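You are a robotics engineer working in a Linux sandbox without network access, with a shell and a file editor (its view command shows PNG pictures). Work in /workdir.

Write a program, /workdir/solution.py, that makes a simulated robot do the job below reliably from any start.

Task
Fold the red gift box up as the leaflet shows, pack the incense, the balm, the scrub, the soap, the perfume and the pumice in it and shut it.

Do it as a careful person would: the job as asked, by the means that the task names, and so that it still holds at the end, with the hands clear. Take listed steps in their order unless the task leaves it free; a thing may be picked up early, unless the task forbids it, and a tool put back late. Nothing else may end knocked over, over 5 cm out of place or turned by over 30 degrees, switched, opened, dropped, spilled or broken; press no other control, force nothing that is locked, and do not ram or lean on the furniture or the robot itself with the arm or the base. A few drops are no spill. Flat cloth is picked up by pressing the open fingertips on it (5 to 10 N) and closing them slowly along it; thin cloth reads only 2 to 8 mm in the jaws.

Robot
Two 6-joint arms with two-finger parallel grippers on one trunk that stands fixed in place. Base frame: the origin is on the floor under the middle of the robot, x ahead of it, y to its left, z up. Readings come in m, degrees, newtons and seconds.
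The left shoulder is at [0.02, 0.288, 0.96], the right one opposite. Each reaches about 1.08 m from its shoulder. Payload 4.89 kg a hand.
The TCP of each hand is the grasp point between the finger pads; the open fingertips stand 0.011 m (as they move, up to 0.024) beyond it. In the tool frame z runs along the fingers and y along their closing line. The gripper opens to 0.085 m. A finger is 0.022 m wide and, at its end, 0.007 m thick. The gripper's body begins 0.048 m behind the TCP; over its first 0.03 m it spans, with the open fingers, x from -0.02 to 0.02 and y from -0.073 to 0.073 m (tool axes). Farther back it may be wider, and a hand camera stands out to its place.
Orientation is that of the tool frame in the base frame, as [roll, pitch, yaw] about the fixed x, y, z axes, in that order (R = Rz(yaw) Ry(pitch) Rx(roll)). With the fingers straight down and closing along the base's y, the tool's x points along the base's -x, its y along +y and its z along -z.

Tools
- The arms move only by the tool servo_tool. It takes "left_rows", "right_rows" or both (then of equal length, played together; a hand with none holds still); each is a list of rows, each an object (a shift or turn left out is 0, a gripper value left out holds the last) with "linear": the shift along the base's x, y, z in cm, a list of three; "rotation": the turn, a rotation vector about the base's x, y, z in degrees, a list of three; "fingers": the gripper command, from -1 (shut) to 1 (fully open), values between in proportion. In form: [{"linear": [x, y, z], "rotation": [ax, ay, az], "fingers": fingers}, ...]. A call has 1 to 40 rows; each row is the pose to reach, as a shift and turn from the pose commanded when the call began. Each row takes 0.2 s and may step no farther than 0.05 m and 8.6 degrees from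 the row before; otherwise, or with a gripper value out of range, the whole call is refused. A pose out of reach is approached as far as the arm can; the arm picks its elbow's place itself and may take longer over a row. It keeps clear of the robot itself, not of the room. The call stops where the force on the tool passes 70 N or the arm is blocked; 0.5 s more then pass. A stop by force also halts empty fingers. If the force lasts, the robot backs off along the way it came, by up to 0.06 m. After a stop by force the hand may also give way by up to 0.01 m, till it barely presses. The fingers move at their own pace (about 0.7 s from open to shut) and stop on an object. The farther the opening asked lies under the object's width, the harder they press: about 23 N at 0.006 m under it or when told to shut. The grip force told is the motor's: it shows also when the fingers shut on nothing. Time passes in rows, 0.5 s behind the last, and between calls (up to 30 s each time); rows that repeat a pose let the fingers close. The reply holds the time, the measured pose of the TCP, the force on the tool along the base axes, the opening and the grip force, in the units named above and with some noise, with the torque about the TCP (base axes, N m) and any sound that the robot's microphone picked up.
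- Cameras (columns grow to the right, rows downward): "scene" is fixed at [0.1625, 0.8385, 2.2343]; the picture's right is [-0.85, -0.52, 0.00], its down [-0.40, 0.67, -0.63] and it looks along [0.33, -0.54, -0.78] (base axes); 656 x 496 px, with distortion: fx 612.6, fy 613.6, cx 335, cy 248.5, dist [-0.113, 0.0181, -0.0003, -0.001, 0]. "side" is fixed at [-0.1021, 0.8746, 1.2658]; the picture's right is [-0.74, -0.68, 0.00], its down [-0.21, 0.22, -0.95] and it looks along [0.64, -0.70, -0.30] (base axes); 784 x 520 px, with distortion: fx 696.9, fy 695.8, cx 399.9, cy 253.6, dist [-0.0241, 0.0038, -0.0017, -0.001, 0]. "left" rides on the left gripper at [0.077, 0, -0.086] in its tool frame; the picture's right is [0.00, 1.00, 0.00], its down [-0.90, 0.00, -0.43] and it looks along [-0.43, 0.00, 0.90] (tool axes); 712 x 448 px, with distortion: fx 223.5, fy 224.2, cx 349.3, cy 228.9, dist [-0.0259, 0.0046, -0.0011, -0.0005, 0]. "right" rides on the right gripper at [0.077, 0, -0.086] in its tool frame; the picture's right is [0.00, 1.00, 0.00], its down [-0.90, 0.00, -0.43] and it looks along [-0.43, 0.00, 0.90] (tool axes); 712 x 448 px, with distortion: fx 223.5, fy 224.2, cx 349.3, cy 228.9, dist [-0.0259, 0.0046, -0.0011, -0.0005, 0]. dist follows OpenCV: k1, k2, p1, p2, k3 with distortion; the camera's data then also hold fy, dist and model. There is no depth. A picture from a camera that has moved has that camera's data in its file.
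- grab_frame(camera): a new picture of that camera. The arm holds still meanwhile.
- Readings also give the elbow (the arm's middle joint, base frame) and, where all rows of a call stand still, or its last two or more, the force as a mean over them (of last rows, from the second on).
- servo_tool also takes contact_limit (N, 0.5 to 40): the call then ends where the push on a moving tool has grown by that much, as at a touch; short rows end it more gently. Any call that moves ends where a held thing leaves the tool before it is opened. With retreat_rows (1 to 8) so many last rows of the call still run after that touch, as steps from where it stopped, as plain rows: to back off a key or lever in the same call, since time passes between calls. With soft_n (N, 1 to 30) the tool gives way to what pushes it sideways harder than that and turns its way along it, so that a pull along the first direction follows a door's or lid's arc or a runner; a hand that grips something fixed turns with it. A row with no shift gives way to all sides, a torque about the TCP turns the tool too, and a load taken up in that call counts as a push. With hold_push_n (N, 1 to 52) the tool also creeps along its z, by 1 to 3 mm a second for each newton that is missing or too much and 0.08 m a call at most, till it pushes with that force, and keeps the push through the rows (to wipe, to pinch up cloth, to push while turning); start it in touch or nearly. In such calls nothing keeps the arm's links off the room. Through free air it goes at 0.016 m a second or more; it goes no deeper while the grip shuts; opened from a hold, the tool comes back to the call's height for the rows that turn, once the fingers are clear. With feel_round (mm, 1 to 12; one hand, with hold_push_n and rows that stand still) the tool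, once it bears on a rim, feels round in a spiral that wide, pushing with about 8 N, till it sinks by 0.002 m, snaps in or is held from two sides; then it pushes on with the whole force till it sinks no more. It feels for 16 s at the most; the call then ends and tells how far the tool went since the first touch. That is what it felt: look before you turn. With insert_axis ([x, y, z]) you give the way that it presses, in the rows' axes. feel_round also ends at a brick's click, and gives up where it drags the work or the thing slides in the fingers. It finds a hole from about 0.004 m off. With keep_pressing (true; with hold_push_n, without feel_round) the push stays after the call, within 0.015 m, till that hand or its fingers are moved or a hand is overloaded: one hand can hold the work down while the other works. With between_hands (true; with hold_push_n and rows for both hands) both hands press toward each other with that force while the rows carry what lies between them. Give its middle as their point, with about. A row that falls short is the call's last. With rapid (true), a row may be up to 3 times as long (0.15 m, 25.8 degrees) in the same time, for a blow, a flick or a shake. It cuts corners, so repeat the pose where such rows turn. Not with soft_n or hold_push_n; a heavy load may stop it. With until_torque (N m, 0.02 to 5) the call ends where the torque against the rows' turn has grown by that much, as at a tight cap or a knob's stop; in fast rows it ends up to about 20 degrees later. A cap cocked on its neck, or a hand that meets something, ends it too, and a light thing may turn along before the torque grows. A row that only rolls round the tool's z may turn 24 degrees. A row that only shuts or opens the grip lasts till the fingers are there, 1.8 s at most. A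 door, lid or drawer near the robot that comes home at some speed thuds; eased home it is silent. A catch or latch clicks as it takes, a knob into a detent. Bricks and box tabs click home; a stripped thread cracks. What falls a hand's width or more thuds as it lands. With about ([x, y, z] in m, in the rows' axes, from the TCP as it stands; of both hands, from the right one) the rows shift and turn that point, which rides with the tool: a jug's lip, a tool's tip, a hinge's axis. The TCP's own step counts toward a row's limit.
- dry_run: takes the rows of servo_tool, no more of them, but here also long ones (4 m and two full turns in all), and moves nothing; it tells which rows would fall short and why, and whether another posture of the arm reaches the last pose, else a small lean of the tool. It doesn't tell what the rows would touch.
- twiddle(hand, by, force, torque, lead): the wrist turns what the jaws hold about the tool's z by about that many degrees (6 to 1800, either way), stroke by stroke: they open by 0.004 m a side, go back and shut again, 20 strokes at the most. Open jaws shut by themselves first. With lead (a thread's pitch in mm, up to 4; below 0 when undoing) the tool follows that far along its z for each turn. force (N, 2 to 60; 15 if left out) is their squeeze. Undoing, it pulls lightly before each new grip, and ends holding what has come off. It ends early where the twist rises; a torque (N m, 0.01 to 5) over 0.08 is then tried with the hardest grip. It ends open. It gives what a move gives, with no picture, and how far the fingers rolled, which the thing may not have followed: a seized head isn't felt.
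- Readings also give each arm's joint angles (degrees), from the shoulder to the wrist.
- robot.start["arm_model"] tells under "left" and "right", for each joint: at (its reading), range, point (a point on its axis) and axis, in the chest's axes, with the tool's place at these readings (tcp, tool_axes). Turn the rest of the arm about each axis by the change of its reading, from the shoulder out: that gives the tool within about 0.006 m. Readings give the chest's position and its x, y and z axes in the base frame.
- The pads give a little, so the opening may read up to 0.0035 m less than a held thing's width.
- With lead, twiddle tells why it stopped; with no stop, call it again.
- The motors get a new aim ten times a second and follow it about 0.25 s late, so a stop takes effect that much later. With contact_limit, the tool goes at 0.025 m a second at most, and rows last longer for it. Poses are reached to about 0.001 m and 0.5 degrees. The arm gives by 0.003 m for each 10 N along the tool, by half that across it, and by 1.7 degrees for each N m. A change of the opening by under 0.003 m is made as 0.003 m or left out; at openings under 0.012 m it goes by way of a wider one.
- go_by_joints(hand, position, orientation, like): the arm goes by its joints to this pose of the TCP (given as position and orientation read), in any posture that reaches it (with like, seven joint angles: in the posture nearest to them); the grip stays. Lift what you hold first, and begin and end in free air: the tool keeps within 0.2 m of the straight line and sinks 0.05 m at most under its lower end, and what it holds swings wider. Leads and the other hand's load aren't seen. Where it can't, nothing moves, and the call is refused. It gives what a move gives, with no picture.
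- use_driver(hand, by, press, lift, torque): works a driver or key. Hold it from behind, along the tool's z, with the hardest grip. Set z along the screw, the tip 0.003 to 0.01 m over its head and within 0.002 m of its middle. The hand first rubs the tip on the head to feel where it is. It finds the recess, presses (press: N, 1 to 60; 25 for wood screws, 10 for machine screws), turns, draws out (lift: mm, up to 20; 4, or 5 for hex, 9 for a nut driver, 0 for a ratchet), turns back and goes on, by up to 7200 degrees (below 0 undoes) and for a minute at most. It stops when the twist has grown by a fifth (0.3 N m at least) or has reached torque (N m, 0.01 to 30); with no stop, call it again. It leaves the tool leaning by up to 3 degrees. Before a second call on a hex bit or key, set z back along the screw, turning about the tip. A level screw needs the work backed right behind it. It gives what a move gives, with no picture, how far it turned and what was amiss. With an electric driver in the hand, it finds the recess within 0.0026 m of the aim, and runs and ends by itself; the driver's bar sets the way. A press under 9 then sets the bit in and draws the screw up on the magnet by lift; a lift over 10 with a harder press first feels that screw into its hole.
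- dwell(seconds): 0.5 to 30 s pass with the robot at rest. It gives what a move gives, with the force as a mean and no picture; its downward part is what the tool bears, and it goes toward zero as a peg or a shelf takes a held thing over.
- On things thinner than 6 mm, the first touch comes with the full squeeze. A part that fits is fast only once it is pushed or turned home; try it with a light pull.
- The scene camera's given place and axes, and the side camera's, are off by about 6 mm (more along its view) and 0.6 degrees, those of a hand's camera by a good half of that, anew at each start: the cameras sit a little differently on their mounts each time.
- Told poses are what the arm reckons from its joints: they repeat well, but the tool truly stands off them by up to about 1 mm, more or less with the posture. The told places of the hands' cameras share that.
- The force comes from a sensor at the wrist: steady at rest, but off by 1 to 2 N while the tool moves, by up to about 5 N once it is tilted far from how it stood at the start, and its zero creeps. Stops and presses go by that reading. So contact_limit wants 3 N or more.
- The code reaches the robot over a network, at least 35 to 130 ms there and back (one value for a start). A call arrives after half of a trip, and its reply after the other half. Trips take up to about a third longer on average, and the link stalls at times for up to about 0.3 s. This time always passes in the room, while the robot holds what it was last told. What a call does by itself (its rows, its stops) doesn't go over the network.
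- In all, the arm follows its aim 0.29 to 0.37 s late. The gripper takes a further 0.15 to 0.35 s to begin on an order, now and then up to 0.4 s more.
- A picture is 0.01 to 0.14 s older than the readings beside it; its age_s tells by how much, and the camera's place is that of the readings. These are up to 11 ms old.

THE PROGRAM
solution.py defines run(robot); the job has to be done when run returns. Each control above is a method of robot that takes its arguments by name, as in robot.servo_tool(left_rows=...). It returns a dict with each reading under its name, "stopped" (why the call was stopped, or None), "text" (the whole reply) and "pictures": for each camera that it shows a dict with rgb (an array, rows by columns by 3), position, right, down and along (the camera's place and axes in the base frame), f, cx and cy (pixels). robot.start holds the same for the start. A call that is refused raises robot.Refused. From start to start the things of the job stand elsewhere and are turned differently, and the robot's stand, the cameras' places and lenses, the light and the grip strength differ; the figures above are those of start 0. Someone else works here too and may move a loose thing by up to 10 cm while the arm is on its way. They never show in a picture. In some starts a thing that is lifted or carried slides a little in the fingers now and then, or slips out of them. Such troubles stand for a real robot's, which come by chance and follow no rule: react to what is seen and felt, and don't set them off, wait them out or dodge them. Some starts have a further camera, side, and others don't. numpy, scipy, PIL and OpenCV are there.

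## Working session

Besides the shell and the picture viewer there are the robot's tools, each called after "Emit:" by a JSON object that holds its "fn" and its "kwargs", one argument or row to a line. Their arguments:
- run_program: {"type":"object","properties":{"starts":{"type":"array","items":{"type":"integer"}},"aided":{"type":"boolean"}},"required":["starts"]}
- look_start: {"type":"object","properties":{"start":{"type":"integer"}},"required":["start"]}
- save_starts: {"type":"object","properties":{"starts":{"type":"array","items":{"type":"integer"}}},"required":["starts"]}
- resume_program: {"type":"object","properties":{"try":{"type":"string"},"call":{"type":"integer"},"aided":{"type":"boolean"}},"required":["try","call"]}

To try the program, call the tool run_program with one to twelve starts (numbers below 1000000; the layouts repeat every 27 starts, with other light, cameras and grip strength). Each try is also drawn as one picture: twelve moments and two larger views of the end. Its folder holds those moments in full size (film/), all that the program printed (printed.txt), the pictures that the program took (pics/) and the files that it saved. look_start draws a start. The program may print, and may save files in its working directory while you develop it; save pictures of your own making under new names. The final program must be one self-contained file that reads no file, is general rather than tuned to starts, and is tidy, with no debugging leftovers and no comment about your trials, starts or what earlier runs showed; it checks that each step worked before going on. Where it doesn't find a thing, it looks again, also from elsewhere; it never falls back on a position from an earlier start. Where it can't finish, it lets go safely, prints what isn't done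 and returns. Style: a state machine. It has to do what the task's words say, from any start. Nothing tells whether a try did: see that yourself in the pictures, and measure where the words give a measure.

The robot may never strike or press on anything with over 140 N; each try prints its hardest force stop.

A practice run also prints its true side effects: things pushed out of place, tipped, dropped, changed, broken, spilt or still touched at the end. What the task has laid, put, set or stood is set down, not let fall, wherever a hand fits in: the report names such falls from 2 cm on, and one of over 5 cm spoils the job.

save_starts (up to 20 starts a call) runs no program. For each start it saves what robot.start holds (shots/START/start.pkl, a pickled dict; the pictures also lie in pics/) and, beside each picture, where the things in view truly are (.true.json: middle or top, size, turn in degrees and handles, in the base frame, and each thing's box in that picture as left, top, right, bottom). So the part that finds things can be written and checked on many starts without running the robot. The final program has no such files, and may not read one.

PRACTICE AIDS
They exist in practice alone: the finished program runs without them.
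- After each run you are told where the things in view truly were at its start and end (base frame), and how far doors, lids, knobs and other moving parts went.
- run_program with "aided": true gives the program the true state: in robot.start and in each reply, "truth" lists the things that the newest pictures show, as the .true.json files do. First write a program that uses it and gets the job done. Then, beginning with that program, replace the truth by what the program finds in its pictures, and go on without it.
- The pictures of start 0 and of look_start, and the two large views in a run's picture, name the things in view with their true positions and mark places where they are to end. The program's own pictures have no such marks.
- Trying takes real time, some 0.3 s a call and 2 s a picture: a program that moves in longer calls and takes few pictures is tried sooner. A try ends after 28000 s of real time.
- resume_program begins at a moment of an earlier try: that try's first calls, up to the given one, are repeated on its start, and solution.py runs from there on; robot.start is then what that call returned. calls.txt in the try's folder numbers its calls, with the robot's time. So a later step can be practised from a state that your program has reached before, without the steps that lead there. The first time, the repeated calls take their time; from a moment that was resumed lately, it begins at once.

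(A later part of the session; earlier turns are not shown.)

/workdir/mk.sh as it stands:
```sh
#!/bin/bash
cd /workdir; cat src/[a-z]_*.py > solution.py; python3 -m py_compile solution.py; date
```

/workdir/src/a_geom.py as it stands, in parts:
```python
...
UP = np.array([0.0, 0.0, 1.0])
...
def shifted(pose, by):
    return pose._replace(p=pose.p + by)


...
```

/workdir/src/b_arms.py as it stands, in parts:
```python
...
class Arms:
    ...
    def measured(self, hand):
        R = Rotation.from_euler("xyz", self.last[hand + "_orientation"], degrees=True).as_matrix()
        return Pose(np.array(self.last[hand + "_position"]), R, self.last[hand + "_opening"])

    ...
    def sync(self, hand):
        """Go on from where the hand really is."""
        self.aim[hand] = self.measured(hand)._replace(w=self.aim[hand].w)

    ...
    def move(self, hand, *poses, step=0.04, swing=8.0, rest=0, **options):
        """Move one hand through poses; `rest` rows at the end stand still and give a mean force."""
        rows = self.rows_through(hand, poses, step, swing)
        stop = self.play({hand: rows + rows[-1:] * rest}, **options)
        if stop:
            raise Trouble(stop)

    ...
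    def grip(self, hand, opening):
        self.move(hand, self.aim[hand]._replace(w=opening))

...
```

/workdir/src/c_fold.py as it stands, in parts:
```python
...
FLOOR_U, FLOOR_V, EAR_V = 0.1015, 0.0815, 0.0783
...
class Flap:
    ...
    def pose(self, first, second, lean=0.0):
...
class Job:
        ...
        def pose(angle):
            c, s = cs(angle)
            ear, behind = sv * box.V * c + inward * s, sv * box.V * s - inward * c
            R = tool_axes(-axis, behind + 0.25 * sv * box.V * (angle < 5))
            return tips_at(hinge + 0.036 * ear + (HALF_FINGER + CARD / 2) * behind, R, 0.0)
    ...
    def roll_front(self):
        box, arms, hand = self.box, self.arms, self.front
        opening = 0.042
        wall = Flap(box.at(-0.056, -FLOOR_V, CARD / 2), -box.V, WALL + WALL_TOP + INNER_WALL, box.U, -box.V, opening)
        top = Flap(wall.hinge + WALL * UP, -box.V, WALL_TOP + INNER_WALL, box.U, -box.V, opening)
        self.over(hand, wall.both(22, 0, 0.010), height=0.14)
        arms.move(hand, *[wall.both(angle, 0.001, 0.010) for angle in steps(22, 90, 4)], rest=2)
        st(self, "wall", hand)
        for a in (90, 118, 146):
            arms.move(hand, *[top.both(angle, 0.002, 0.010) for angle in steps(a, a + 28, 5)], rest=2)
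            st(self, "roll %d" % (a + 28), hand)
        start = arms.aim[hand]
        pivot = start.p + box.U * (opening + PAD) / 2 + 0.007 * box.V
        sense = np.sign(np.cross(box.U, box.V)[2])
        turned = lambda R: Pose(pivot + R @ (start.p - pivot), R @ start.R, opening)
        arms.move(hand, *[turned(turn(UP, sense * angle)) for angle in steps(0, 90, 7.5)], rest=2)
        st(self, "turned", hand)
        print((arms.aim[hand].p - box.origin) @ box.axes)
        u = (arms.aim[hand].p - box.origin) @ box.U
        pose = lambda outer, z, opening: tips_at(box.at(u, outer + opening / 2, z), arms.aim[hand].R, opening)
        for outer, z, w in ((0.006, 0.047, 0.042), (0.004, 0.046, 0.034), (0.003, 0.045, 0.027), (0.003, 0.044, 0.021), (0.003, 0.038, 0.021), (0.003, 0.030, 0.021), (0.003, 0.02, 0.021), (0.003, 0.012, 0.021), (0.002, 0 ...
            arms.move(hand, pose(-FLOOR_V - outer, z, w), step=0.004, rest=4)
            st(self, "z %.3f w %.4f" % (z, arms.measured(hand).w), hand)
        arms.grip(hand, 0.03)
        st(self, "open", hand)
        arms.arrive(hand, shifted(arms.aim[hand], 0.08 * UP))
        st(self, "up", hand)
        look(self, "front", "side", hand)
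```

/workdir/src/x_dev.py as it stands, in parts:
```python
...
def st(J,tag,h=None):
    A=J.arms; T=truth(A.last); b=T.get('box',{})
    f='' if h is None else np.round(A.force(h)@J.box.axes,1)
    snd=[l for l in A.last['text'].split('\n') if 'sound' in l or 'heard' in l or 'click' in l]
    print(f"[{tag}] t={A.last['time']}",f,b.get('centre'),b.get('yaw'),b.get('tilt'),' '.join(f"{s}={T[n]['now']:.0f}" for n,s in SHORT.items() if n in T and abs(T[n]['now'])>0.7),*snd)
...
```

Emit:
{"fn": "resume_program", "kwargs": {
  "try": "015_start3",
  "call": 119,
  "aided": true
}}

```text
start 3: the program ran to its end; ended at 325 s after 32 calls; force stops 0; side effects: gift set left side is still touched; picture: runs/019_start3/film.png
truly, at the start (base frame, m): red gift box middle [0.755, 0.047, 0.741], turned -175.0 degrees; incense middle [1.02, 0.349, 0.751], turned 4.0 degrees; red gift box inside top [0.755, 0.045, 0.743], turned -175.0 degrees; balm middle [0.828, 0.366, 0.751], turned 72.0 degrees; scrub middle [0.908, 0.261, 0.751], turned 23.0 degrees; soap middle [0.93, -0.348, 0.75], turned -129.0 degrees; perfume middle [0.732, -0.415, 0.751], turned -44.0 degrees; pumice middle [0.83, -0.407, 0.749], turned -4.0 degrees; red gift box right lid wing middle [0.658, -0.173, 0.741], turned to 0.0 degrees (shut 90.0, open 0.0); red gift box lid flap middle [0.782, -0.256, 0.741], turned to 0.0 degrees (shut 90.0, open 0.0); red gift box right back ear middle [0.639, -0.069, 0.741], turned to 0.0 degrees (shut 90.0, open 0.0); red gift box lid middle [0.773, -0.159, 0.741], turned to 0.0 degrees (shut 90.0, open 0.0); red gift box right front ear middle [0.62, 0.143, 0.741], turned to -0.0 degrees (shut 90.0, open 0.0); red gift box inner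 wall middle [0.741, 0.208, 0.741], turned to -0.0 degrees (shut 90.0, open 0.0); red gift box back wall middle [0.764, -0.059, 0.741], turned to -0.0 degrees (shut 90.0, open 0.0); red gift box wall top middle [0.743, 0.181, 0.741], turned to -0.0 degrees (shut 90.0, open 0.0)
truly, at the end (base frame, m): red gift box middle [0.7, 0.042, 0.741], turned -178.0 degrees; incense middle [1.02, 0.349, 0.751], turned 4.0 degrees; red gift box inside top [0.7, 0.04, 0.743], turned -178.0 degrees; balm middle [0.828, 0.366, 0.751], turned 72.0 degrees; scrub middle [0.908, 0.261, 0.751], turned 23.0 degrees; soap middle [0.93, -0.348, 0.75], turned -129.0 degrees; perfume middle [0.732, -0.415, 0.751], turned -44.0 degrees; red gift box left side middle [0.8, 0.045, 0.766], turned to 92.0 degrees (shut 90.0, open 0.0); red gift box inner wall middle [0.697, 0.131, 0.8], turned to 37.0 degrees (shut 90.0, open 0.0); red gift box left back ear middle [0.775, -0.036, 0.765], turned to 87.5 degrees (shut 90.0, open 0.0); red gift box wall top middle [0.696, 0.152, 0.783], turned to 57.3 degrees (shut 90.0, open 0.0); red gift box front wall middle [0.697, 0.139, 0.761], turned to 51.6 degrees (shut 90.0, open 0.0); red gift box left front ear middle [0.769, 0.122, 0.765], turned to 89.1 degrees (shut 90.0, open 0.0); red gift box right front ear middle [0.619, 0.119, 0.772], turned to 87.8 degrees (shut 90.0, open 0.0); red gift box back wall middle [0.703, -0.065, 0.742], turned to 0.2 degrees (shut 90.0, open 0.0); red gift box right side middle [0.593, 0.039, 0.766], turned to 77.8 degrees (shut 90.0, open 0.0)
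truly, parts that move: red gift box right lid wing turns from 90 (shut) to 0 (open) degrees: 0 at the start, 0 to 0 on the way, 0 at the end; red gift box lid flap turns from 90 (shut) to 0 (open) degrees: 0 at the start, 0 to 0 on the way, 0 at the end; red gift box right back ear turns from 90 (shut) to 0 (open) degrees: 0 at the start, 0 to 88 on the way, 88 at the end; red gift box lid turns from 90 (shut) to 0 (open) degrees: 0 at the start, 0 to 0 on the way, 0 at the end; red gift box right front ear turns from 90 (shut) to 0 (open) degrees: -0 at the start, -0 to 110.9 on the way, 87.8 at the end; red gift box inner wall turns from 90 (shut) to 0 (open) degrees: -0 at the start, -0 to 65.5 on the way, 37 at the end; red gift box back wall turns from 90 (shut) to 0 (open) degrees: -0 at the start, -0 to 0.2 on the way, 0.2 at the end; red gift box wall top turns from 90 (shut) to 0 (open) degrees: -0 at the start, -0 to 98.4 on the way, 57.3 at the end
ped 0.0028] t=276.8 [-1.7 -0.7  0. ] [0.699, 0.04, 0.742] -178.0 0 ls=92 rfe=88 lfe=88 lbe=88 fw=43 wt=1 iw=1
[side held 0.0028] t=279.8 [ 2.2 -0.  14.5] [0.699, 0.04, 0.741] -178.0 0 ls=92 rfe=88 lfe=88 lbe=88 fw=43 wt=1 iw=1
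[held] t=279.8  [0.699, 0.04, 0.741] -178.0 0 ls=92 rfe=88 lfe=88 lbe=88 fw=43 wt=1 iw=1
[wall] t=287.0 [-0.6 -2.1 -0.8] [0.699, 0.04, 0.741] -178.0 0 ls=92 rfe=89 lfe=90 lbe=88 fw=88 wt=4 iw=3
[roll 118] t=289.2 [-0.5 -4.8  1.6] [0.699, 0.04, 0.741] -178.0 0 ls=92 rfe=94 lfe=90 lbe=88 fw=91 wt=16 iw=13
[roll 146] t=291.4 [-0.7 -3.3  2.8] [0.699, 0.04, 0.741] -178.0 0 ls=92 rfe=102 lfe=90 lbe=88 fw=91 wt=44 iw=13
[roll 174] t=293.7 [-0.2 -1.2  6.1] [0.699, 0.04, 0.741] -178.0 0 ls=92 rfe=111 lfe=90 lbe=88 fw=90 wt=67 iw=18
[turned] t=297.1 [-1.6 -1.1  2.8] [0.699, 0.04, 0.741] -178.0 0 ls=92 rfe=110 lfe=90 lbe=88 fw=90 wt=69 iw=16
[-0.0245 -0.0672  0.0769]
[z 0.047 w 0.0428] t=298.9 [-0.5 -0.2  7.2] [0.699, 0.04, 0.741] -178.0 0 ls=92 rfe=109 lfe=90 lbe=88 fw=90 wt=71 iw=24
[z 0.046 w 0.0352] t=300.6 [-1.   2.   6.8] [0.699, 0.04, 0.741] -178.0 0 ls=92 rfe=106 lfe=90 lbe=88 fw=88 wt=76 iw=24
[z 0.045 w 0.0264] t=304.3 [ 0.6 -1.7  9. ] [0.699, 0.04, 0.741] -178.0 0 ls=92 rfe=99 lfe=90 lbe=88 fw=87 wt=80 iw=23
[z 0.044 w 0.0224] t=307.9 [-3.7  0.   6.9] [0.7, 0.04, 0.741] -178.0 0 ls=92 rfe=93 lfe=90 lbe=88 fw=90 wt=93 iw=19
[z 0.038 w 0.0212] t=309.8 [-1.3  1.4 11.9] [0.7, 0.04, 0.741] -178.0 0 ls=92 rfe=92 lfe=90 lbe=88 fw=90 wt=98 iw=26
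[z 0.030 w 0.0208] t=311.6 [-0.5  1.1 11.9] [0.7, 0.04, 0.741] -178.0 0 ls=92 rfe=90 lfe=90 lbe=88 fw=90 wt=98 iw=44
[z 0.020 w 0.0208] t=313.6 [-0.2  1.5  5.5] [0.7, 0.04, 0.741] -178.0 0 ls=92 rfe=90 lfe=90 lbe=88 fw=90 wt=98 iw=58
[z 0.012 w 0.0224] t=315.5 [-0.7  3.9 13.7] [0.7, 0.04, 0.741] -178.0 0 ls=92 rfe=90 lfe=90 lbe=88 fw=90 wt=98 iw=59
[z 0.012 w 0.0212] t=317.1 [-1.7  6.6 13.2] [0.7, 0.04, 0.741] -178.0 0 ls=92 rfe=90 lfe=90 lbe=88 fw=89 wt=96 iw=63
[z 0.012 w 0.0212] t=318.9 [-2.8 11.1 12.4] [0.7, 0.041, 0.741] -178.0 0 ls=92 rfe=90 lfe=90 lbe=88 fw=89 wt=96 iw=64
[z 0.006 w 0.0208] t=320.8 [ 1.3  7.6 25.1] [0.699, 0.041, 0.741] -178.0 0 ls=92 rfe=90 lfe=90 lbe=88 fw=89 wt=95 iw=66
[open] t=323.3 [-1.2  1.   1.1] [0.699, 0.041, 0.741] -178.0 0 ls=92 rfe=90 lfe=90 lbe=88 fw=89 wt=92 iw=58
[up] t=324.9 [ 0.  -0.4 -0.4] [0.7, 0.042, 0.741] -178.0 0 ls=92 rfe=88 lfe=89 lbe=88 fw=52 wt=57 iw=37
[front] t=324.9  [0.7, 0.042, 0.741] -178.0 0 rs=78 ls=92 rfe=88 lfe=89 lbe=88 fw=52 wt=57 iw=37
```

```bash
cd /workdir && python3 - <<'E'
import re
s=open('src/c_fold.py').read()
a=s.index('        for outer, z, w in'); b=s.index('            arms.move(hand, pose(-FLOOR_V - outer')
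s=s[:a]+'''        for outer, z, w in ((0.006, 0.047, 0.042), (0.004, 0.046, 0.034), (0.003, 0.045, 0.027), (0.003, 0.044, 0.021), (0.003, 0.040, 0.028), (0.003, 0.030, 0.034), (0.003, 0.007, 0.036),
                            (0.002, 0.007, 0.028), (0.002, 0.010, 0.021), (0.002, 0.013, 0.014), (0.0015, 0.016, 0.009), (-0.0034, 0.016, 0.0), (-0.0034, 0.011, 0.0), (-0.0034, 0.006, 0.0)):
'''+s[b:]
open('src/c_fold.py','w').write(s)
E
./mk.sh
```

```text
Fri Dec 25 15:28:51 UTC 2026
```

Emit:
{"fn": "resume_program", "kwargs": {
  "try": "015_start3",
  "call": 119,
  "aided": true
}}

```text
start 3: the program ran to its end; ended at 334 s after 35 calls; force stops 0; side effects: gift set left side is still touched; picture: runs/020_start3/film.png
truly, at the start (base frame, m): red gift box middle [0.755, 0.047, 0.741], turned -175.0 degrees; incense middle [1.02, 0.349, 0.751], turned 4.0 degrees; red gift box inside top [0.755, 0.045, 0.743], turned -175.0 degrees; balm middle [0.828, 0.366, 0.751], turned 72.0 degrees; scrub middle [0.908, 0.261, 0.751], turned 23.0 degrees; soap middle [0.93, -0.348, 0.75], turned -129.0 degrees; perfume middle [0.732, -0.415, 0.751], turned -44.0 degrees; pumice middle [0.83, -0.407, 0.749], turned -4.0 degrees; red gift box right lid wing middle [0.658, -0.173, 0.741], turned to 0.0 degrees (shut 90.0, open 0.0); red gift box lid flap middle [0.782, -0.256, 0.741], turned to 0.0 degrees (shut 90.0, open 0.0); red gift box right back ear middle [0.639, -0.069, 0.741], turned to 0.0 degrees (shut 90.0, open 0.0); red gift box lid middle [0.773, -0.159, 0.741], turned to 0.0 degrees (shut 90.0, open 0.0); red gift box right front ear middle [0.62, 0.143, 0.741], turned to -0.0 degrees (shut 90.0, open 0.0); red gift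 box inner wall middle [0.741, 0.208, 0.741], turned to -0.0 degrees (shut 90.0, open 0.0); red gift box back wall middle [0.764, -0.059, 0.741], turned to -0.0 degrees (shut 90.0, open 0.0); red gift box wall top middle [0.743, 0.181, 0.741], turned to -0.0 degrees (shut 90.0, open 0.0)
truly, at the end (base frame, m): red gift box middle [0.699, 0.041, 0.741], turned -179.0 degrees; incense middle [1.02, 0.349, 0.751], turned 4.0 degrees; red gift box inside top [0.699, 0.04, 0.743], turned -179.0 degrees; balm middle [0.828, 0.366, 0.751], turned 72.0 degrees; scrub middle [0.908, 0.261, 0.751], turned 23.0 degrees; soap middle [0.93, -0.348, 0.75], turned -129.0 degrees; perfume middle [0.732, -0.415, 0.751], turned -44.0 degrees; red gift box left side middle [0.8, 0.044, 0.766], turned to 92.0 degrees (shut 90.0, open 0.0); red gift box inner wall middle [0.697, 0.13, 0.8], turned to 37.7 degrees (shut 90.0, open 0.0); red gift box left back ear middle [0.775, -0.036, 0.765], turned to 87.5 degrees (shut 90.0, open 0.0); red gift box wall top middle [0.697, 0.152, 0.784], turned to 57.5 degrees (shut 90.0, open 0.0); red gift box front wall middle [0.697, 0.138, 0.761], turned to 52.1 degrees (shut 90.0, open 0.0); red gift box left front ear middle [0.769, 0.122, 0.765], turned to 89.4 degrees (shut 90.0, open 0.0); red gift box right front ear middle [0.619, 0.119, 0.772], turned to 87.8 degrees (shut 90.0, open 0.0); red gift box back wall middle [0.702, -0.065, 0.742], turned to 0.1 degrees (shut 90.0, open 0.0); red gift box right side middle [0.593, 0.039, 0.766], turned to 77.8 degrees (shut 90.0, open 0.0)
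truly, parts that move: red gift box right lid wing turns from 90 (shut) to 0 (open) degrees: 0 at the start, 0 to 0 on the way, 0 at the end; red gift box lid flap turns from 90 (shut) to 0 (open) degrees: 0 at the start, 0 to 0 on the way, 0 at the end; red gift box right back ear turns from 90 (shut) to 0 (open) degrees: 0 at the start, 0 to 88 on the way, 88 at the end; red gift box lid turns from 90 (shut) to 0 (open) degrees: 0 at the start, 0 to 0 on the way, 0 at the end; red gift box right front ear turns from 90 (shut) to 0 (open) degrees: -0 at the start, -0 to 111.2 on the way, 87.8 at the end; red gift box inner wall turns from 90 (shut) to 0 (open) degrees: -0 at the start, -0 to 65.2 on the way, 37.7 at the end; red gift box back wall turns from 90 (shut) to 0 (open) degrees: -0 at the start, -0 to 0.2 on the way, 0.1 at the end; red gift box wall top turns from 90 (shut) to 0 (open) degrees: -0 at the start, -0 to 98.7 on the way, 57.5 at the end
92 rfe=89 lfe=90 lbe=88 fw=88 wt=4 iw=3
[roll 118] t=289.2 [-0.3 -4.5  1.7] [0.699, 0.041, 0.741] -178.0 0 ls=92 rfe=94 lfe=90 lbe=88 fw=91 wt=17 iw=13
[roll 146] t=291.5 [-1.1 -3.2  2.9] [0.699, 0.041, 0.741] -178.0 0 ls=92 rfe=103 lfe=90 lbe=88 fw=91 wt=45 iw=13
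[roll 174] t=293.7 [-0.  -3.3  5.9] [0.699, 0.041, 0.741] -178.0 0 ls=92 rfe=111 lfe=90 lbe=88 fw=90 wt=66 iw=19
[turned] t=297.1 [-0.9 -1.4  2.6] [0.699, 0.041, 0.741] -178.0 0 ls=92 rfe=111 lfe=90 lbe=88 fw=90 wt=68 iw=17
[-0.0245 -0.0672  0.0769]
[z 0.047 w 0.0428] t=299.0 [-0.5 -0.1  7.5] [0.699, 0.041, 0.741] -178.0 0 ls=92 rfe=110 lfe=90 lbe=88 fw=90 wt=71 iw=24
[z 0.046 w 0.0352] t=300.6 [-1.1  2.   6.9] [0.699, 0.041, 0.741] -178.0 0 ls=92 rfe=107 lfe=90 lbe=88 fw=88 wt=76 iw=24
[z 0.045 w 0.0284] t=302.2 [-0.1 -1.6  7.7] [0.699, 0.041, 0.741] -178.0 0 ls=92 rfe=102 lfe=90 lbe=88 fw=88 wt=78 iw=26
[z 0.044 w 0.0216] t=306.6 [ 1.8 -0.3  6.1] [0.699, 0.041, 0.741] -178.0 0 ls=92 rfe=92 lfe=90 lbe=88 fw=90 wt=93 iw=19
[z 0.040 w 0.0288] t=308.4 [-1.2  0.4  6.4] [0.699, 0.041, 0.741] -178.0 0 ls=92 rfe=91 lfe=90 lbe=88 fw=90 wt=97 iw=20
[z 0.030 w 0.0364] t=311.1 [0.7 0.  9.5] [0.699, 0.041, 0.741] -178.0 0 ls=92 rfe=90 lfe=90 lbe=88 fw=90 wt=99 iw=30
[z 0.007 w 0.0428] t=314.3 [ 2.9 -0.2 17.1] [0.699, 0.041, 0.741] -178.0 0 ls=92 rfe=90 lfe=90 lbe=88 fw=90 wt=98 iw=58
[z 0.007 w 0.0424] t=315.9 [ 1.2  6.  15.1] [0.699, 0.041, 0.741] -178.0 0 ls=92 rfe=90 lfe=90 lbe=88 fw=89 wt=98 iw=60
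[z 0.010 w 0.0416] t=317.7 [-1.7 11.3  8.8] [0.699, 0.043, 0.741] -179.0 0 ls=92 rfe=90 lfe=90 lbe=88 fw=89 wt=98 iw=61
[z 0.013 w 0.0192] t=322.1 [ 3.6 -1.2 25.1] [0.7, 0.041, 0.741] -178.0 0 ls=92 rfe=90 lfe=90 lbe=88 fw=89 wt=97 iw=62
[z 0.016 w 0.0192] t=323.9 [ 0.6  4.  18.4] [0.7, 0.041, 0.741] -178.0 0 ls=92 rfe=90 lfe=90 lbe=88 fw=89 wt=96 iw=63
[z 0.016 w 0.0192] t=325.6 [ 0.6  4.1 18. ] [0.7, 0.041, 0.741] -178.0 0 ls=92 rfe=90 lfe=90 lbe=88 fw=89 wt=96 iw=64
[z 0.011 w 0.0192] t=327.6 [ 3.8  2.8 28.6] [0.699, 0.041, 0.741] -179.0 0 ls=92 rfe=90 lfe=90 lbe=88 fw=89 wt=95 iw=65
[z 0.006 w 0.0188] t=329.4 [ 6.9  1.5 39.2] [0.7, 0.041, 0.741] -179.0 0 ls=92 rfe=90 lfe=90 lbe=88 fw=89 wt=95 iw=65
[open] t=331.9 [-0.9  0.4  0.3] [0.699, 0.041, 0.741] -179.0 0 ls=92 rfe=90 lfe=90 lbe=88 fw=89 wt=91 iw=56
[up] t=333.5 [ 0.5 -0.4 -0.3] [0.699, 0.041, 0.741] -179.0 0 ls=92 rfe=88 lfe=89 lbe=88 fw=52 wt=58 iw=38
[front] t=333.5  [0.699, 0.041, 0.741] -179.0 0 rs=78 ls=92 rfe=88 lfe=89 lbe=88 fw=52 wt=58 iw=38
```

```bash
cd /workdir && python3 - <<'E'
import re
s=open('src/c_fold.py').read()
a=s.index('        for outer, z, w in'); b=s.index('        arms.grip(hand, 0.03)')
s=s[:a]+'''        for z in (0.035, 0.022, 0.012):
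            arms.move(hand, pose(-FLOOR_V - 0.006, z, opening), step=0.004, rest=2)
            st(self, "down %.3f" % z, hand)
        for outer, z, w in ((0.002, 0.014, 0.030), (0.002, 0.016, 0.020), (0.002, 0.018, 0.011), (-0.0034, 0.019, 0.0), (-0.0034, 0.014, 0.0), (-0.0034, 0.009, 0.0), (-0.0034, 0.004, 0.0), (-0.0034, -0.001, 0.0), (-0.0034, -0.005, 0.0)):
            arms.move(hand, pose(-FLOOR_V - outer, z, w), step=0.004, rest=4)
            st(self, "z %.3f w %.4f" % (z, arms.measured(hand).w), hand)
        arms.sync(hand)
        arms.move(hand, shifted(arms.aim[hand], -0.0 * UP), rest=2)
'''+s[b:]
open('src/c_fold.py','w').write(s)
E
sed -i 's/^        arms.sync(hand)\n        arms.move(hand, shifted(arms.aim\[hand\], -0.0 \* UP), rest=2)//' src/c_fold.py
python3 - <<'E'
s=open('/workdir/src/c_fold.py').read()
s=s.replace('''        arms.sync(hand)
        arms.move(hand, shifted(arms.aim[hand], -0.0 * UP), rest=2)
''','''        arms.move(hand, arms.measured(hand)._replace(w=0.0), step=0.004, rest=2)
        st(self, "eased", hand)
''')
open('/workdir/src/c_fold.py','w').write(s)
E
./mk.sh
```

```text
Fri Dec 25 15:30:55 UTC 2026
```

Emit:
{"fn": "resume_program", "kwargs": {
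  "try": "015_start3",
  "call": 119,
  "aided": true
}}

```text
start 3: the program ran to its end; ended at 324 s after 30 calls; force stops 0; side effects: gift set left side is still touched; picture: runs/021_start3/film.png
truly, at the start (base frame, m): red gift box middle [0.755, 0.047, 0.741], turned -175.0 degrees; incense middle [1.02, 0.349, 0.751], turned 4.0 degrees; red gift box inside top [0.755, 0.045, 0.743], turned -175.0 degrees; balm middle [0.828, 0.366, 0.751], turned 72.0 degrees; scrub middle [0.908, 0.261, 0.751], turned 23.0 degrees; soap middle [0.93, -0.348, 0.75], turned -129.0 degrees; perfume middle [0.732, -0.415, 0.751], turned -44.0 degrees; pumice middle [0.83, -0.407, 0.749], turned -4.0 degrees; red gift box right lid wing middle [0.658, -0.173, 0.741], turned to 0.0 degrees (shut 90.0, open 0.0); red gift box lid flap middle [0.782, -0.256, 0.741], turned to 0.0 degrees (shut 90.0, open 0.0); red gift box right back ear middle [0.639, -0.069, 0.741], turned to 0.0 degrees (shut 90.0, open 0.0); red gift box lid middle [0.773, -0.159, 0.741], turned to 0.0 degrees (shut 90.0, open 0.0); red gift box right front ear middle [0.62, 0.143, 0.741], turned to -0.0 degrees (shut 90.0, open 0.0); red gift box inner wall middle [0.741, 0.208, 0.741], turned to -0.0 degrees (shut 90.0, open 0.0); red gift box back wall middle [0.764, -0.059, 0.741], turned to -0.0 degrees (shut 90.0, open 0.0); red gift box wall top middle [0.743, 0.181, 0.741], turned to -0.0 degrees (shut 90.0, open 0.0)
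truly, at the end (base frame, m): red gift box middle [0.699, 0.041, 0.741], turned -179.0 degrees; incense middle [1.02, 0.349, 0.751], turned 4.0 degrees; red gift box inside top [0.7, 0.04, 0.743], turned -179.0 degrees; balm middle [0.828, 0.366, 0.751], turned 72.0 degrees; scrub middle [0.908, 0.261, 0.751], turned 23.0 degrees; soap middle [0.93, -0.348, 0.75], turned -129.0 degrees; perfume middle [0.732, -0.415, 0.751], turned -44.0 degrees; red gift box left side middle [0.8, 0.044, 0.766], turned to 92.0 degrees (shut 90.0, open 0.0); red gift box left back ear middle [0.775, -0.036, 0.765], turned to 87.5 degrees (shut 90.0, open 0.0); red gift box inner wall middle [0.697, 0.13, 0.796], turned to 65.5 degrees (shut 90.0, open 0.0); red gift box wall top middle [0.697, 0.153, 0.784], turned to 41.5 degrees (shut 90.0, open 0.0); red gift box front wall middle [0.697, 0.138, 0.761], turned to 51.7 degrees (shut 90.0, open 0.0); red gift box left front ear middle [0.769, 0.122, 0.765], turned to 89.2 degrees (shut 90.0, open 0.0); red gift box back wall middle [0.702, -0.065, 0.742], turned to 0.1 degrees (shut 90.0, open 0.0); red gift box right front ear middle [0.619, 0.119, 0.772], turned to 87.6 degrees (shut 90.0, open 0.0); red gift box right side middle [0.593, 0.039, 0.766], turned to 77.8 degrees (shut 90.0, open 0.0)
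truly, parts that move: red gift box right lid wing turns from 90 (shut) to 0 (open) degrees: 0 at the start, 0 to 0 on the way, 0 at the end; red gift box lid flap turns from 90 (shut) to 0 (open) degrees: 0 at the start, 0 to 0 on the way, 0 at the end; red gift box right back ear turns from 90 (shut) to 0 (open) degrees: 0 at the start, 0 to 88 on the way, 88 at the end; red gift box lid turns from 90 (shut) to 0 (open) degrees: 0 at the start, 0 to 0 on the way, 0 at the end; red gift box right front ear turns from 90 (shut) to 0 (open) degrees: -0 at the start, -0 to 110.8 on the way, 87.6 at the end; red gift box inner wall turns from 90 (shut) to 0 (open) degrees: -0 at the start, -0 to 110.8 on the way, 65.5 at the end; red gift box back wall turns from 90 (shut) to 0 (open) degrees: -0 at the start, -0 to 0.3 on the way, 0.1 at the end; red gift box wall top turns from 90 (shut) to 0 (open) degrees: -0 at the start, -0 to 73.8 on the way, 41.5 at the end
698, 0.041, 0.741] -178.0 0 ls=92 rfe=88 lfe=88 lbe=88 fw=43 wt=1 iw=1
[wall] t=287.0 [-0.7 -2.1 -1.2] [0.699, 0.041, 0.741] -178.0 0 ls=92 rfe=89 lfe=90 lbe=88 fw=88 wt=4 iw=3
[roll 118] t=289.2 [-0.2 -4.6  1.6] [0.699, 0.041, 0.741] -178.0 0 ls=92 rfe=94 lfe=90 lbe=88 fw=91 wt=17 iw=13
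[roll 146] t=291.4 [-1.1 -3.4  2.8] [0.699, 0.041, 0.741] -178.0 0 ls=92 rfe=103 lfe=90 lbe=88 fw=91 wt=45 iw=13
[roll 174] t=293.7 [-0.1 -3.1  5.9] [0.699, 0.041, 0.741] -178.0 0 ls=92 rfe=111 lfe=90 lbe=88 fw=90 wt=67 iw=19
[turned] t=297.1 [-0.6 -1.3  3.2] [0.699, 0.041, 0.741] -178.0 0 ls=92 rfe=110 lfe=90 lbe=88 fw=90 wt=68 iw=18
[-0.0245 -0.0672  0.0769]
[down 0.035] t=299.1 [-1.   0.7  5.8] [0.699, 0.041, 0.741] -178.0 0 ls=92 rfe=99 lfe=90 lbe=88 fw=90 wt=72 iw=45
[down 0.022] t=301.0 [-1.   1.4  5. ] [0.699, 0.041, 0.741] -178.0 0 ls=92 rfe=92 lfe=90 lbe=88 fw=89 wt=73 iw=64
[down 0.012] t=302.6 [-0.3  0.8  2. ] [0.699, 0.041, 0.741] -178.0 0 ls=92 rfe=89 lfe=90 lbe=88 fw=87 wt=74 iw=65
[z 0.014 w 0.0304] t=304.3 [ 0.6 -2.  -0.8] [0.699, 0.041, 0.742] -178.0 0 ls=92 rfe=90 lfe=90 lbe=88 fw=89 wt=68 iw=84
[z 0.016 w 0.0212] t=306.1 [-0.8 -0.8 -4.2] [0.699, 0.041, 0.742] -178.0 0 ls=92 rfe=91 lfe=90 lbe=88 fw=90 wt=71 iw=92
[z 0.018 w 0.0128] t=308.0 [-1.7  2.1 -4.8] [0.699, 0.041, 0.742] -178.0 0 ls=92 rfe=90 lfe=90 lbe=88 fw=90 wt=70 iw=104
[z 0.019 w 0.0092] t=310.0 [-1.8 -0.8 -6.4] [0.699, 0.041, 0.742] -178.0 1 ls=92 rfe=90 lfe=90 lbe=88 fw=90 wt=70 iw=111
[z 0.014 w 0.0092] t=311.8 [ 2.1 -2.6  3. ] [0.699, 0.041, 0.741] -178.0 0 ls=92 rfe=90 lfe=90 lbe=88 fw=90 wt=69 iw=111
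[z 0.009 w 0.0092] t=313.7 [ 3.6 -4.6 12.1] [0.699, 0.041, 0.741] -178.0 0 ls=92 rfe=90 lfe=90 lbe=88 fw=90 wt=69 iw=111
[z 0.004 w 0.0092] t=315.5 [ 6.9 -5.9 22.7] [0.699, 0.041, 0.741] -178.0 0 ls=92 rfe=90 lfe=90 lbe=88 fw=90 wt=69 iw=111
[z -0.001 w 0.0092] t=317.3 [ 9.9 -6.9 33. ] [0.699, 0.041, 0.741] -178.0 0 ls=92 rfe=90 lfe=90 lbe=88 fw=90 wt=69 iw=111
[z -0.005 w 0.0092] t=319.0 [ 8.4 -5.3 34.9] [0.7, 0.041, 0.741] -178.0 0 ls=92 rfe=90 lfe=90 lbe=88 fw=90 wt=70 iw=110
[eased] t=321.0 [-0.4 -0.9  0.5] [0.7, 0.041, 0.742] -178.0 0 ls=92 rfe=90 lfe=90 lbe=88 fw=90 wt=70 iw=110
[open] t=322.7 [-0.7  0.8  0.2] [0.7, 0.041, 0.741] -178.0 0 ls=92 rfe=90 lfe=90 lbe=88 fw=89 wt=65 iw=98
[up] t=324.3 [-0.3 -0.4 -0.3] [0.699, 0.041, 0.741] -179.0 0 ls=92 rfe=88 lfe=89 lbe=88 fw=52 wt=42 iw=66
[front] t=324.3  [0.699, 0.041, 0.741] -179.0 0 rs=78 ls=92 rfe=88 lfe=89 lbe=88 fw=52 wt=42 iw=66
```

```bash
cd /workdir && cat mk.sh last.sh && wc -l src/*.py && cat src/a_geom.py src/b_arms.py
```

```text
#!/bin/bash
cd /workdir; cat src/[a-z]_*.py > solution.py; python3 -m py_compile solution.py; date
#!/bin/bash
cd /workdir; d=$(ls -d runs/* | tail -1); echo $d; cat $d/printed.txt | cut -c1-${2:-220} | tail -${1:-100}; date
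   54 src/a_geom.py
  151 src/b_arms.py
  246 src/c_fold.py
   32 src/x_dev.py
    8 src/z_run.py
  491 total
import re
from collections import namedtuple

import cv2
import numpy as np
from scipy.optimize import least_squares
from scipy.spatial.transform import Rotation

HANDS = ("left", "right")
UP = np.array([0.0, 0.0, 1.0])
Pose = namedtuple("Pose", "p R w")  # TCP position, tool axes as columns, opening


class Trouble(Exception):
    """A step did not work."""


def unit(v):
    v = np.asarray(v, float)
    return v / np.linalg.norm(v)


def turn(axis, degrees):
    return Rotation.from_rotvec(unit(axis) * np.radians(degrees)).as_matrix()


def cs(degrees):
    return np.cos(np.radians(degrees)), np.sin(np.radians(degrees))


def tool_axes(fingers, camera):
    """Tool orientation from where the fingers point and the side that the camera is on."""
    z = unit(fingers)
    x = unit(camera - z * (camera @ z))
    return np.column_stack([x, np.cross(z, x), z])


def tip_reach(opening):
    """How far the fingertips stand beyond the TCP; they swing forward as they close."""
    return np.sqrt(0.0575 ** 2 - (opening / 2 - 0.0057) ** 2) - 0.033


def tips_at(point, R, opening):
    """The pose that puts the middle between the two fingertips' ends at a point."""
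    return Pose(point - R[:, 2] * tip_reach(opening), R, opening)


def shifted(pose, by):
    return pose._replace(p=pose.p + by)


def steps(a, b, size):
    """Values after a, up to and including b, at most `size` apart."""
    return np.linspace(a, b, int(np.ceil(abs(b - a) / size - 1e-9)) + 1)[1:]


class Chain:
    """One arm's kinematics, from the robot's own arm model."""

    def __init__(self, model, chest):
        self.used = [i for i, axis in enumerate(model["axis"]) if any(axis)]
        self.angles, self.limits, self.axes = (np.array(model[key])[self.used] for key in ("at", "range", "axis"))
        self.points = np.array(model["point"])[self.used] + chest
        self.tcp, self.tool = np.array(model["tcp"]) + chest, np.array(model["tool_axes"]).T

    def forward(self, joints):
        R, shift, points, axes = np.eye(3), np.zeros(3), [], []
        for point, axis, change in zip(self.points, self.axes, joints - self.angles):
            points.append(R @ point + shift)
            axes.append(R @ axis)
            joint = turn(axis, change)
            shift, R = shift + R @ (point - joint @ point), R @ joint
        return R @ self.tcp + shift, R @ self.tool, np.array(points), np.array(axes)

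    def solve(self, pose):
        """Joint angles for a pose, or None where it is out of reach or near a joint's limit."""
        joints = self.angles.copy()
        for _ in range(40):
            p, R, points, axes = self.forward(joints)
            error = np.r_[pose.p - p, 0.3 * Rotation.from_matrix(pose.R @ R.T).as_rotvec()]
            if np.linalg.norm(error) < 2e-4:
                joints[5] = (joints[5] + 180) % 360 - 180
                inside = (joints > self.limits[:, 0] + 4) & (joints < self.limits[:, 1] - 4)
                return joints if inside.all() else None
            J = np.vstack([np.cross(axes, p - points).T, 0.3 * axes.T])
            change = np.degrees(J.T @ np.linalg.solve(J @ J.T + 1e-4 * np.eye(6), error))
            joints += change * min(1, 25 / np.abs(change[:5]).max())
        return None


class Arms:
    """Plays paths of absolute poses and keeps track of what each hand was last told."""

    def __init__(self, robot):
        self.robot = robot
        self.last = robot.start
        self.aim = {hand: self.measured(hand) for hand in HANDS}
        self.pressing = {}
        self.chain = {hand: Chain(robot.start["arm_model"][hand], robot.start["chest position"]) for hand in HANDS}

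    def measured(self, hand):
        R = Rotation.from_euler("xyz", self.last[hand + "_orientation"], degrees=True).as_matrix()
        return Pose(np.array(self.last[hand + "_position"]), R, self.last[hand + "_opening"])

    def force(self, hand):
        return np.array(self.last.get(hand + "_mean force") or self.last[hand + "_ft_force"])

    def sync(self, hand):
        """Go on from where the hand really is."""
        self.aim[hand] = self.measured(hand)._replace(w=self.aim[hand].w)

    def halfway(self, hand, goal):
        """An orientation on the way to a pose that keeps the wrist within its range."""
        chain = self.chain[hand]
        joints = chain.solve(goal)
        if joints is None:
            raise Trouble("the %s hand can't reach %s" % (hand, goal.p.round(3)))
        return chain.forward((joints + np.array(self.last[hand + "_joint angles"])[chain.used]) / 2)[1]

    def rows_through(self, hand, poses, step=0.04, swing=8.0):
        rows, a = [], self.aim[hand]
        for b in poses:
            spin = Rotation.from_matrix(b.R @ a.R.T).as_rotvec()
            n = max(np.linalg.norm(b.p - a.p) / step, np.degrees(np.linalg.norm(spin)) / swing, 1)
            for t in steps(0, 1, 1 / n):
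                rows.append(Pose(a.p + t * (b.p - a.p), Rotation.from_rotvec(t * spin).as_matrix() @ a.R, b.w))
            a = b
        return rows

    def _call(self, chunk, options):
        rows = {}
        for hand, poses in chunk.items():
            origin = self.aim[hand]
            rows[hand + "_rows"] = [{
                "linear": (100 * (pose.p - origin.p)).tolist(),
                "rotation": Rotation.from_matrix(pose.R @ origin.R.T).as_rotvec(degrees=True).tolist(),
                "fingers": float(np.clip(pose.w / 0.0425 - 1, -1, 1))} for pose in poses]
        self.last = self.robot.servo_tool(**rows, **options)
        for hand, poses in chunk.items():
            self.aim[hand] = poses[-1]
        return self.last["stopped"]

    def play(self, paths, carrying=False, **options):
        """Play rows for one or both hands. Returns why it stopped early, or None."""
        length = max(len(rows) for rows in paths.values())
        paths = {hand: rows + rows[-1:] * (length - len(rows)) for hand, rows in paths.items()}
        while length:
            count = min(length, 40)
            for hand, rows in paths.items():
                turned = [Rotation.from_matrix(pose.R @ self.aim[hand].R.T).magnitude() for pose in rows[:count]]
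                count = next((i for i, angle in enumerate(turned) if angle > 2.9), count)
            stop = self._call({hand: rows[:count] for hand, rows in paths.items()}, options)
            if stop:
                for hand in paths:
                    self.sync(hand)
                self.press_again([hand for hand in self.pressing if hand not in paths])
                if carrying or "left the tool" not in stop:
                    return stop
                count = min(int(re.search(r"row (\d+)", stop).group(1)), count)
                paths = {hand: self.rows_through(hand, rows[count - 1:]) for hand, rows in paths.items()}
                return self.play(paths, **options)
            for hand in paths:
                if np.linalg.norm(self.measured(hand).p - self.aim[hand].p) > 0.02:
                    self.sync(hand)
                    return "the %s hand fell short: %s" % (hand, [l for l in self.last["text"].split("\n") if not re.match(r"(left|right)_|chest", l)])
            paths = {hand: rows[count:] for hand, rows in paths.items()}
            length -= count
        return None

    def press_again(self, hands):
        """A stop of one hand makes the other give way too."""
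        for hand in hands:
            self.sync(hand)
            self._call({hand: self.rows_through(hand, [self.pressing[hand]], step=0.005)}, {})

    def lean_on(self, hand, way, force, stiffness, reach):
        """Step along a direction until the hand pushes with a force. Returns how far it went to the first touch."""
        free, gone, push = self.force(hand), 0.0, 0.0
        while push < 0.85 * force:
            if gone > reach + force / stiffness:
                raise Trouble("the %s hand felt nothing to push on" % hand)
            step = (force - push) / stiffness
            self.move(hand, shifted(self.aim[hand], way * step), step=0.004, rest=3)
            gone, push = gone + step, (free - self.force(hand)) @ way
        return gone - push / stiffness

    def move(self, hand, *poses, step=0.04, swing=8.0, rest=0, **options):
        """Move one hand through poses; `rest` rows at the end stand still and give a mean force."""
        rows = self.rows_through(hand, poses, step, swing)
        stop = self.play({hand: rows + rows[-1:] * rest}, **options)
        if stop:
            raise Trouble(stop)

    def arrive(self, hand, *poses, **options):
        """Move through free air and come to rest."""
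        self.move(hand, *poses, rest=3, **options)
        self.sync(hand)

    def grip(self, hand, opening):
        self.move(hand, self.aim[hand]._replace(w=opening))

    def touch(self, hand, by, limit=4.0):
        """Feel along a shift until something is touched; tells whether it was."""
        rows = self.rows_through(hand, [shifted(self.aim[hand], by)], step=0.003)
        return self.play({hand: rows}, contact_limit=limit) is not None
```

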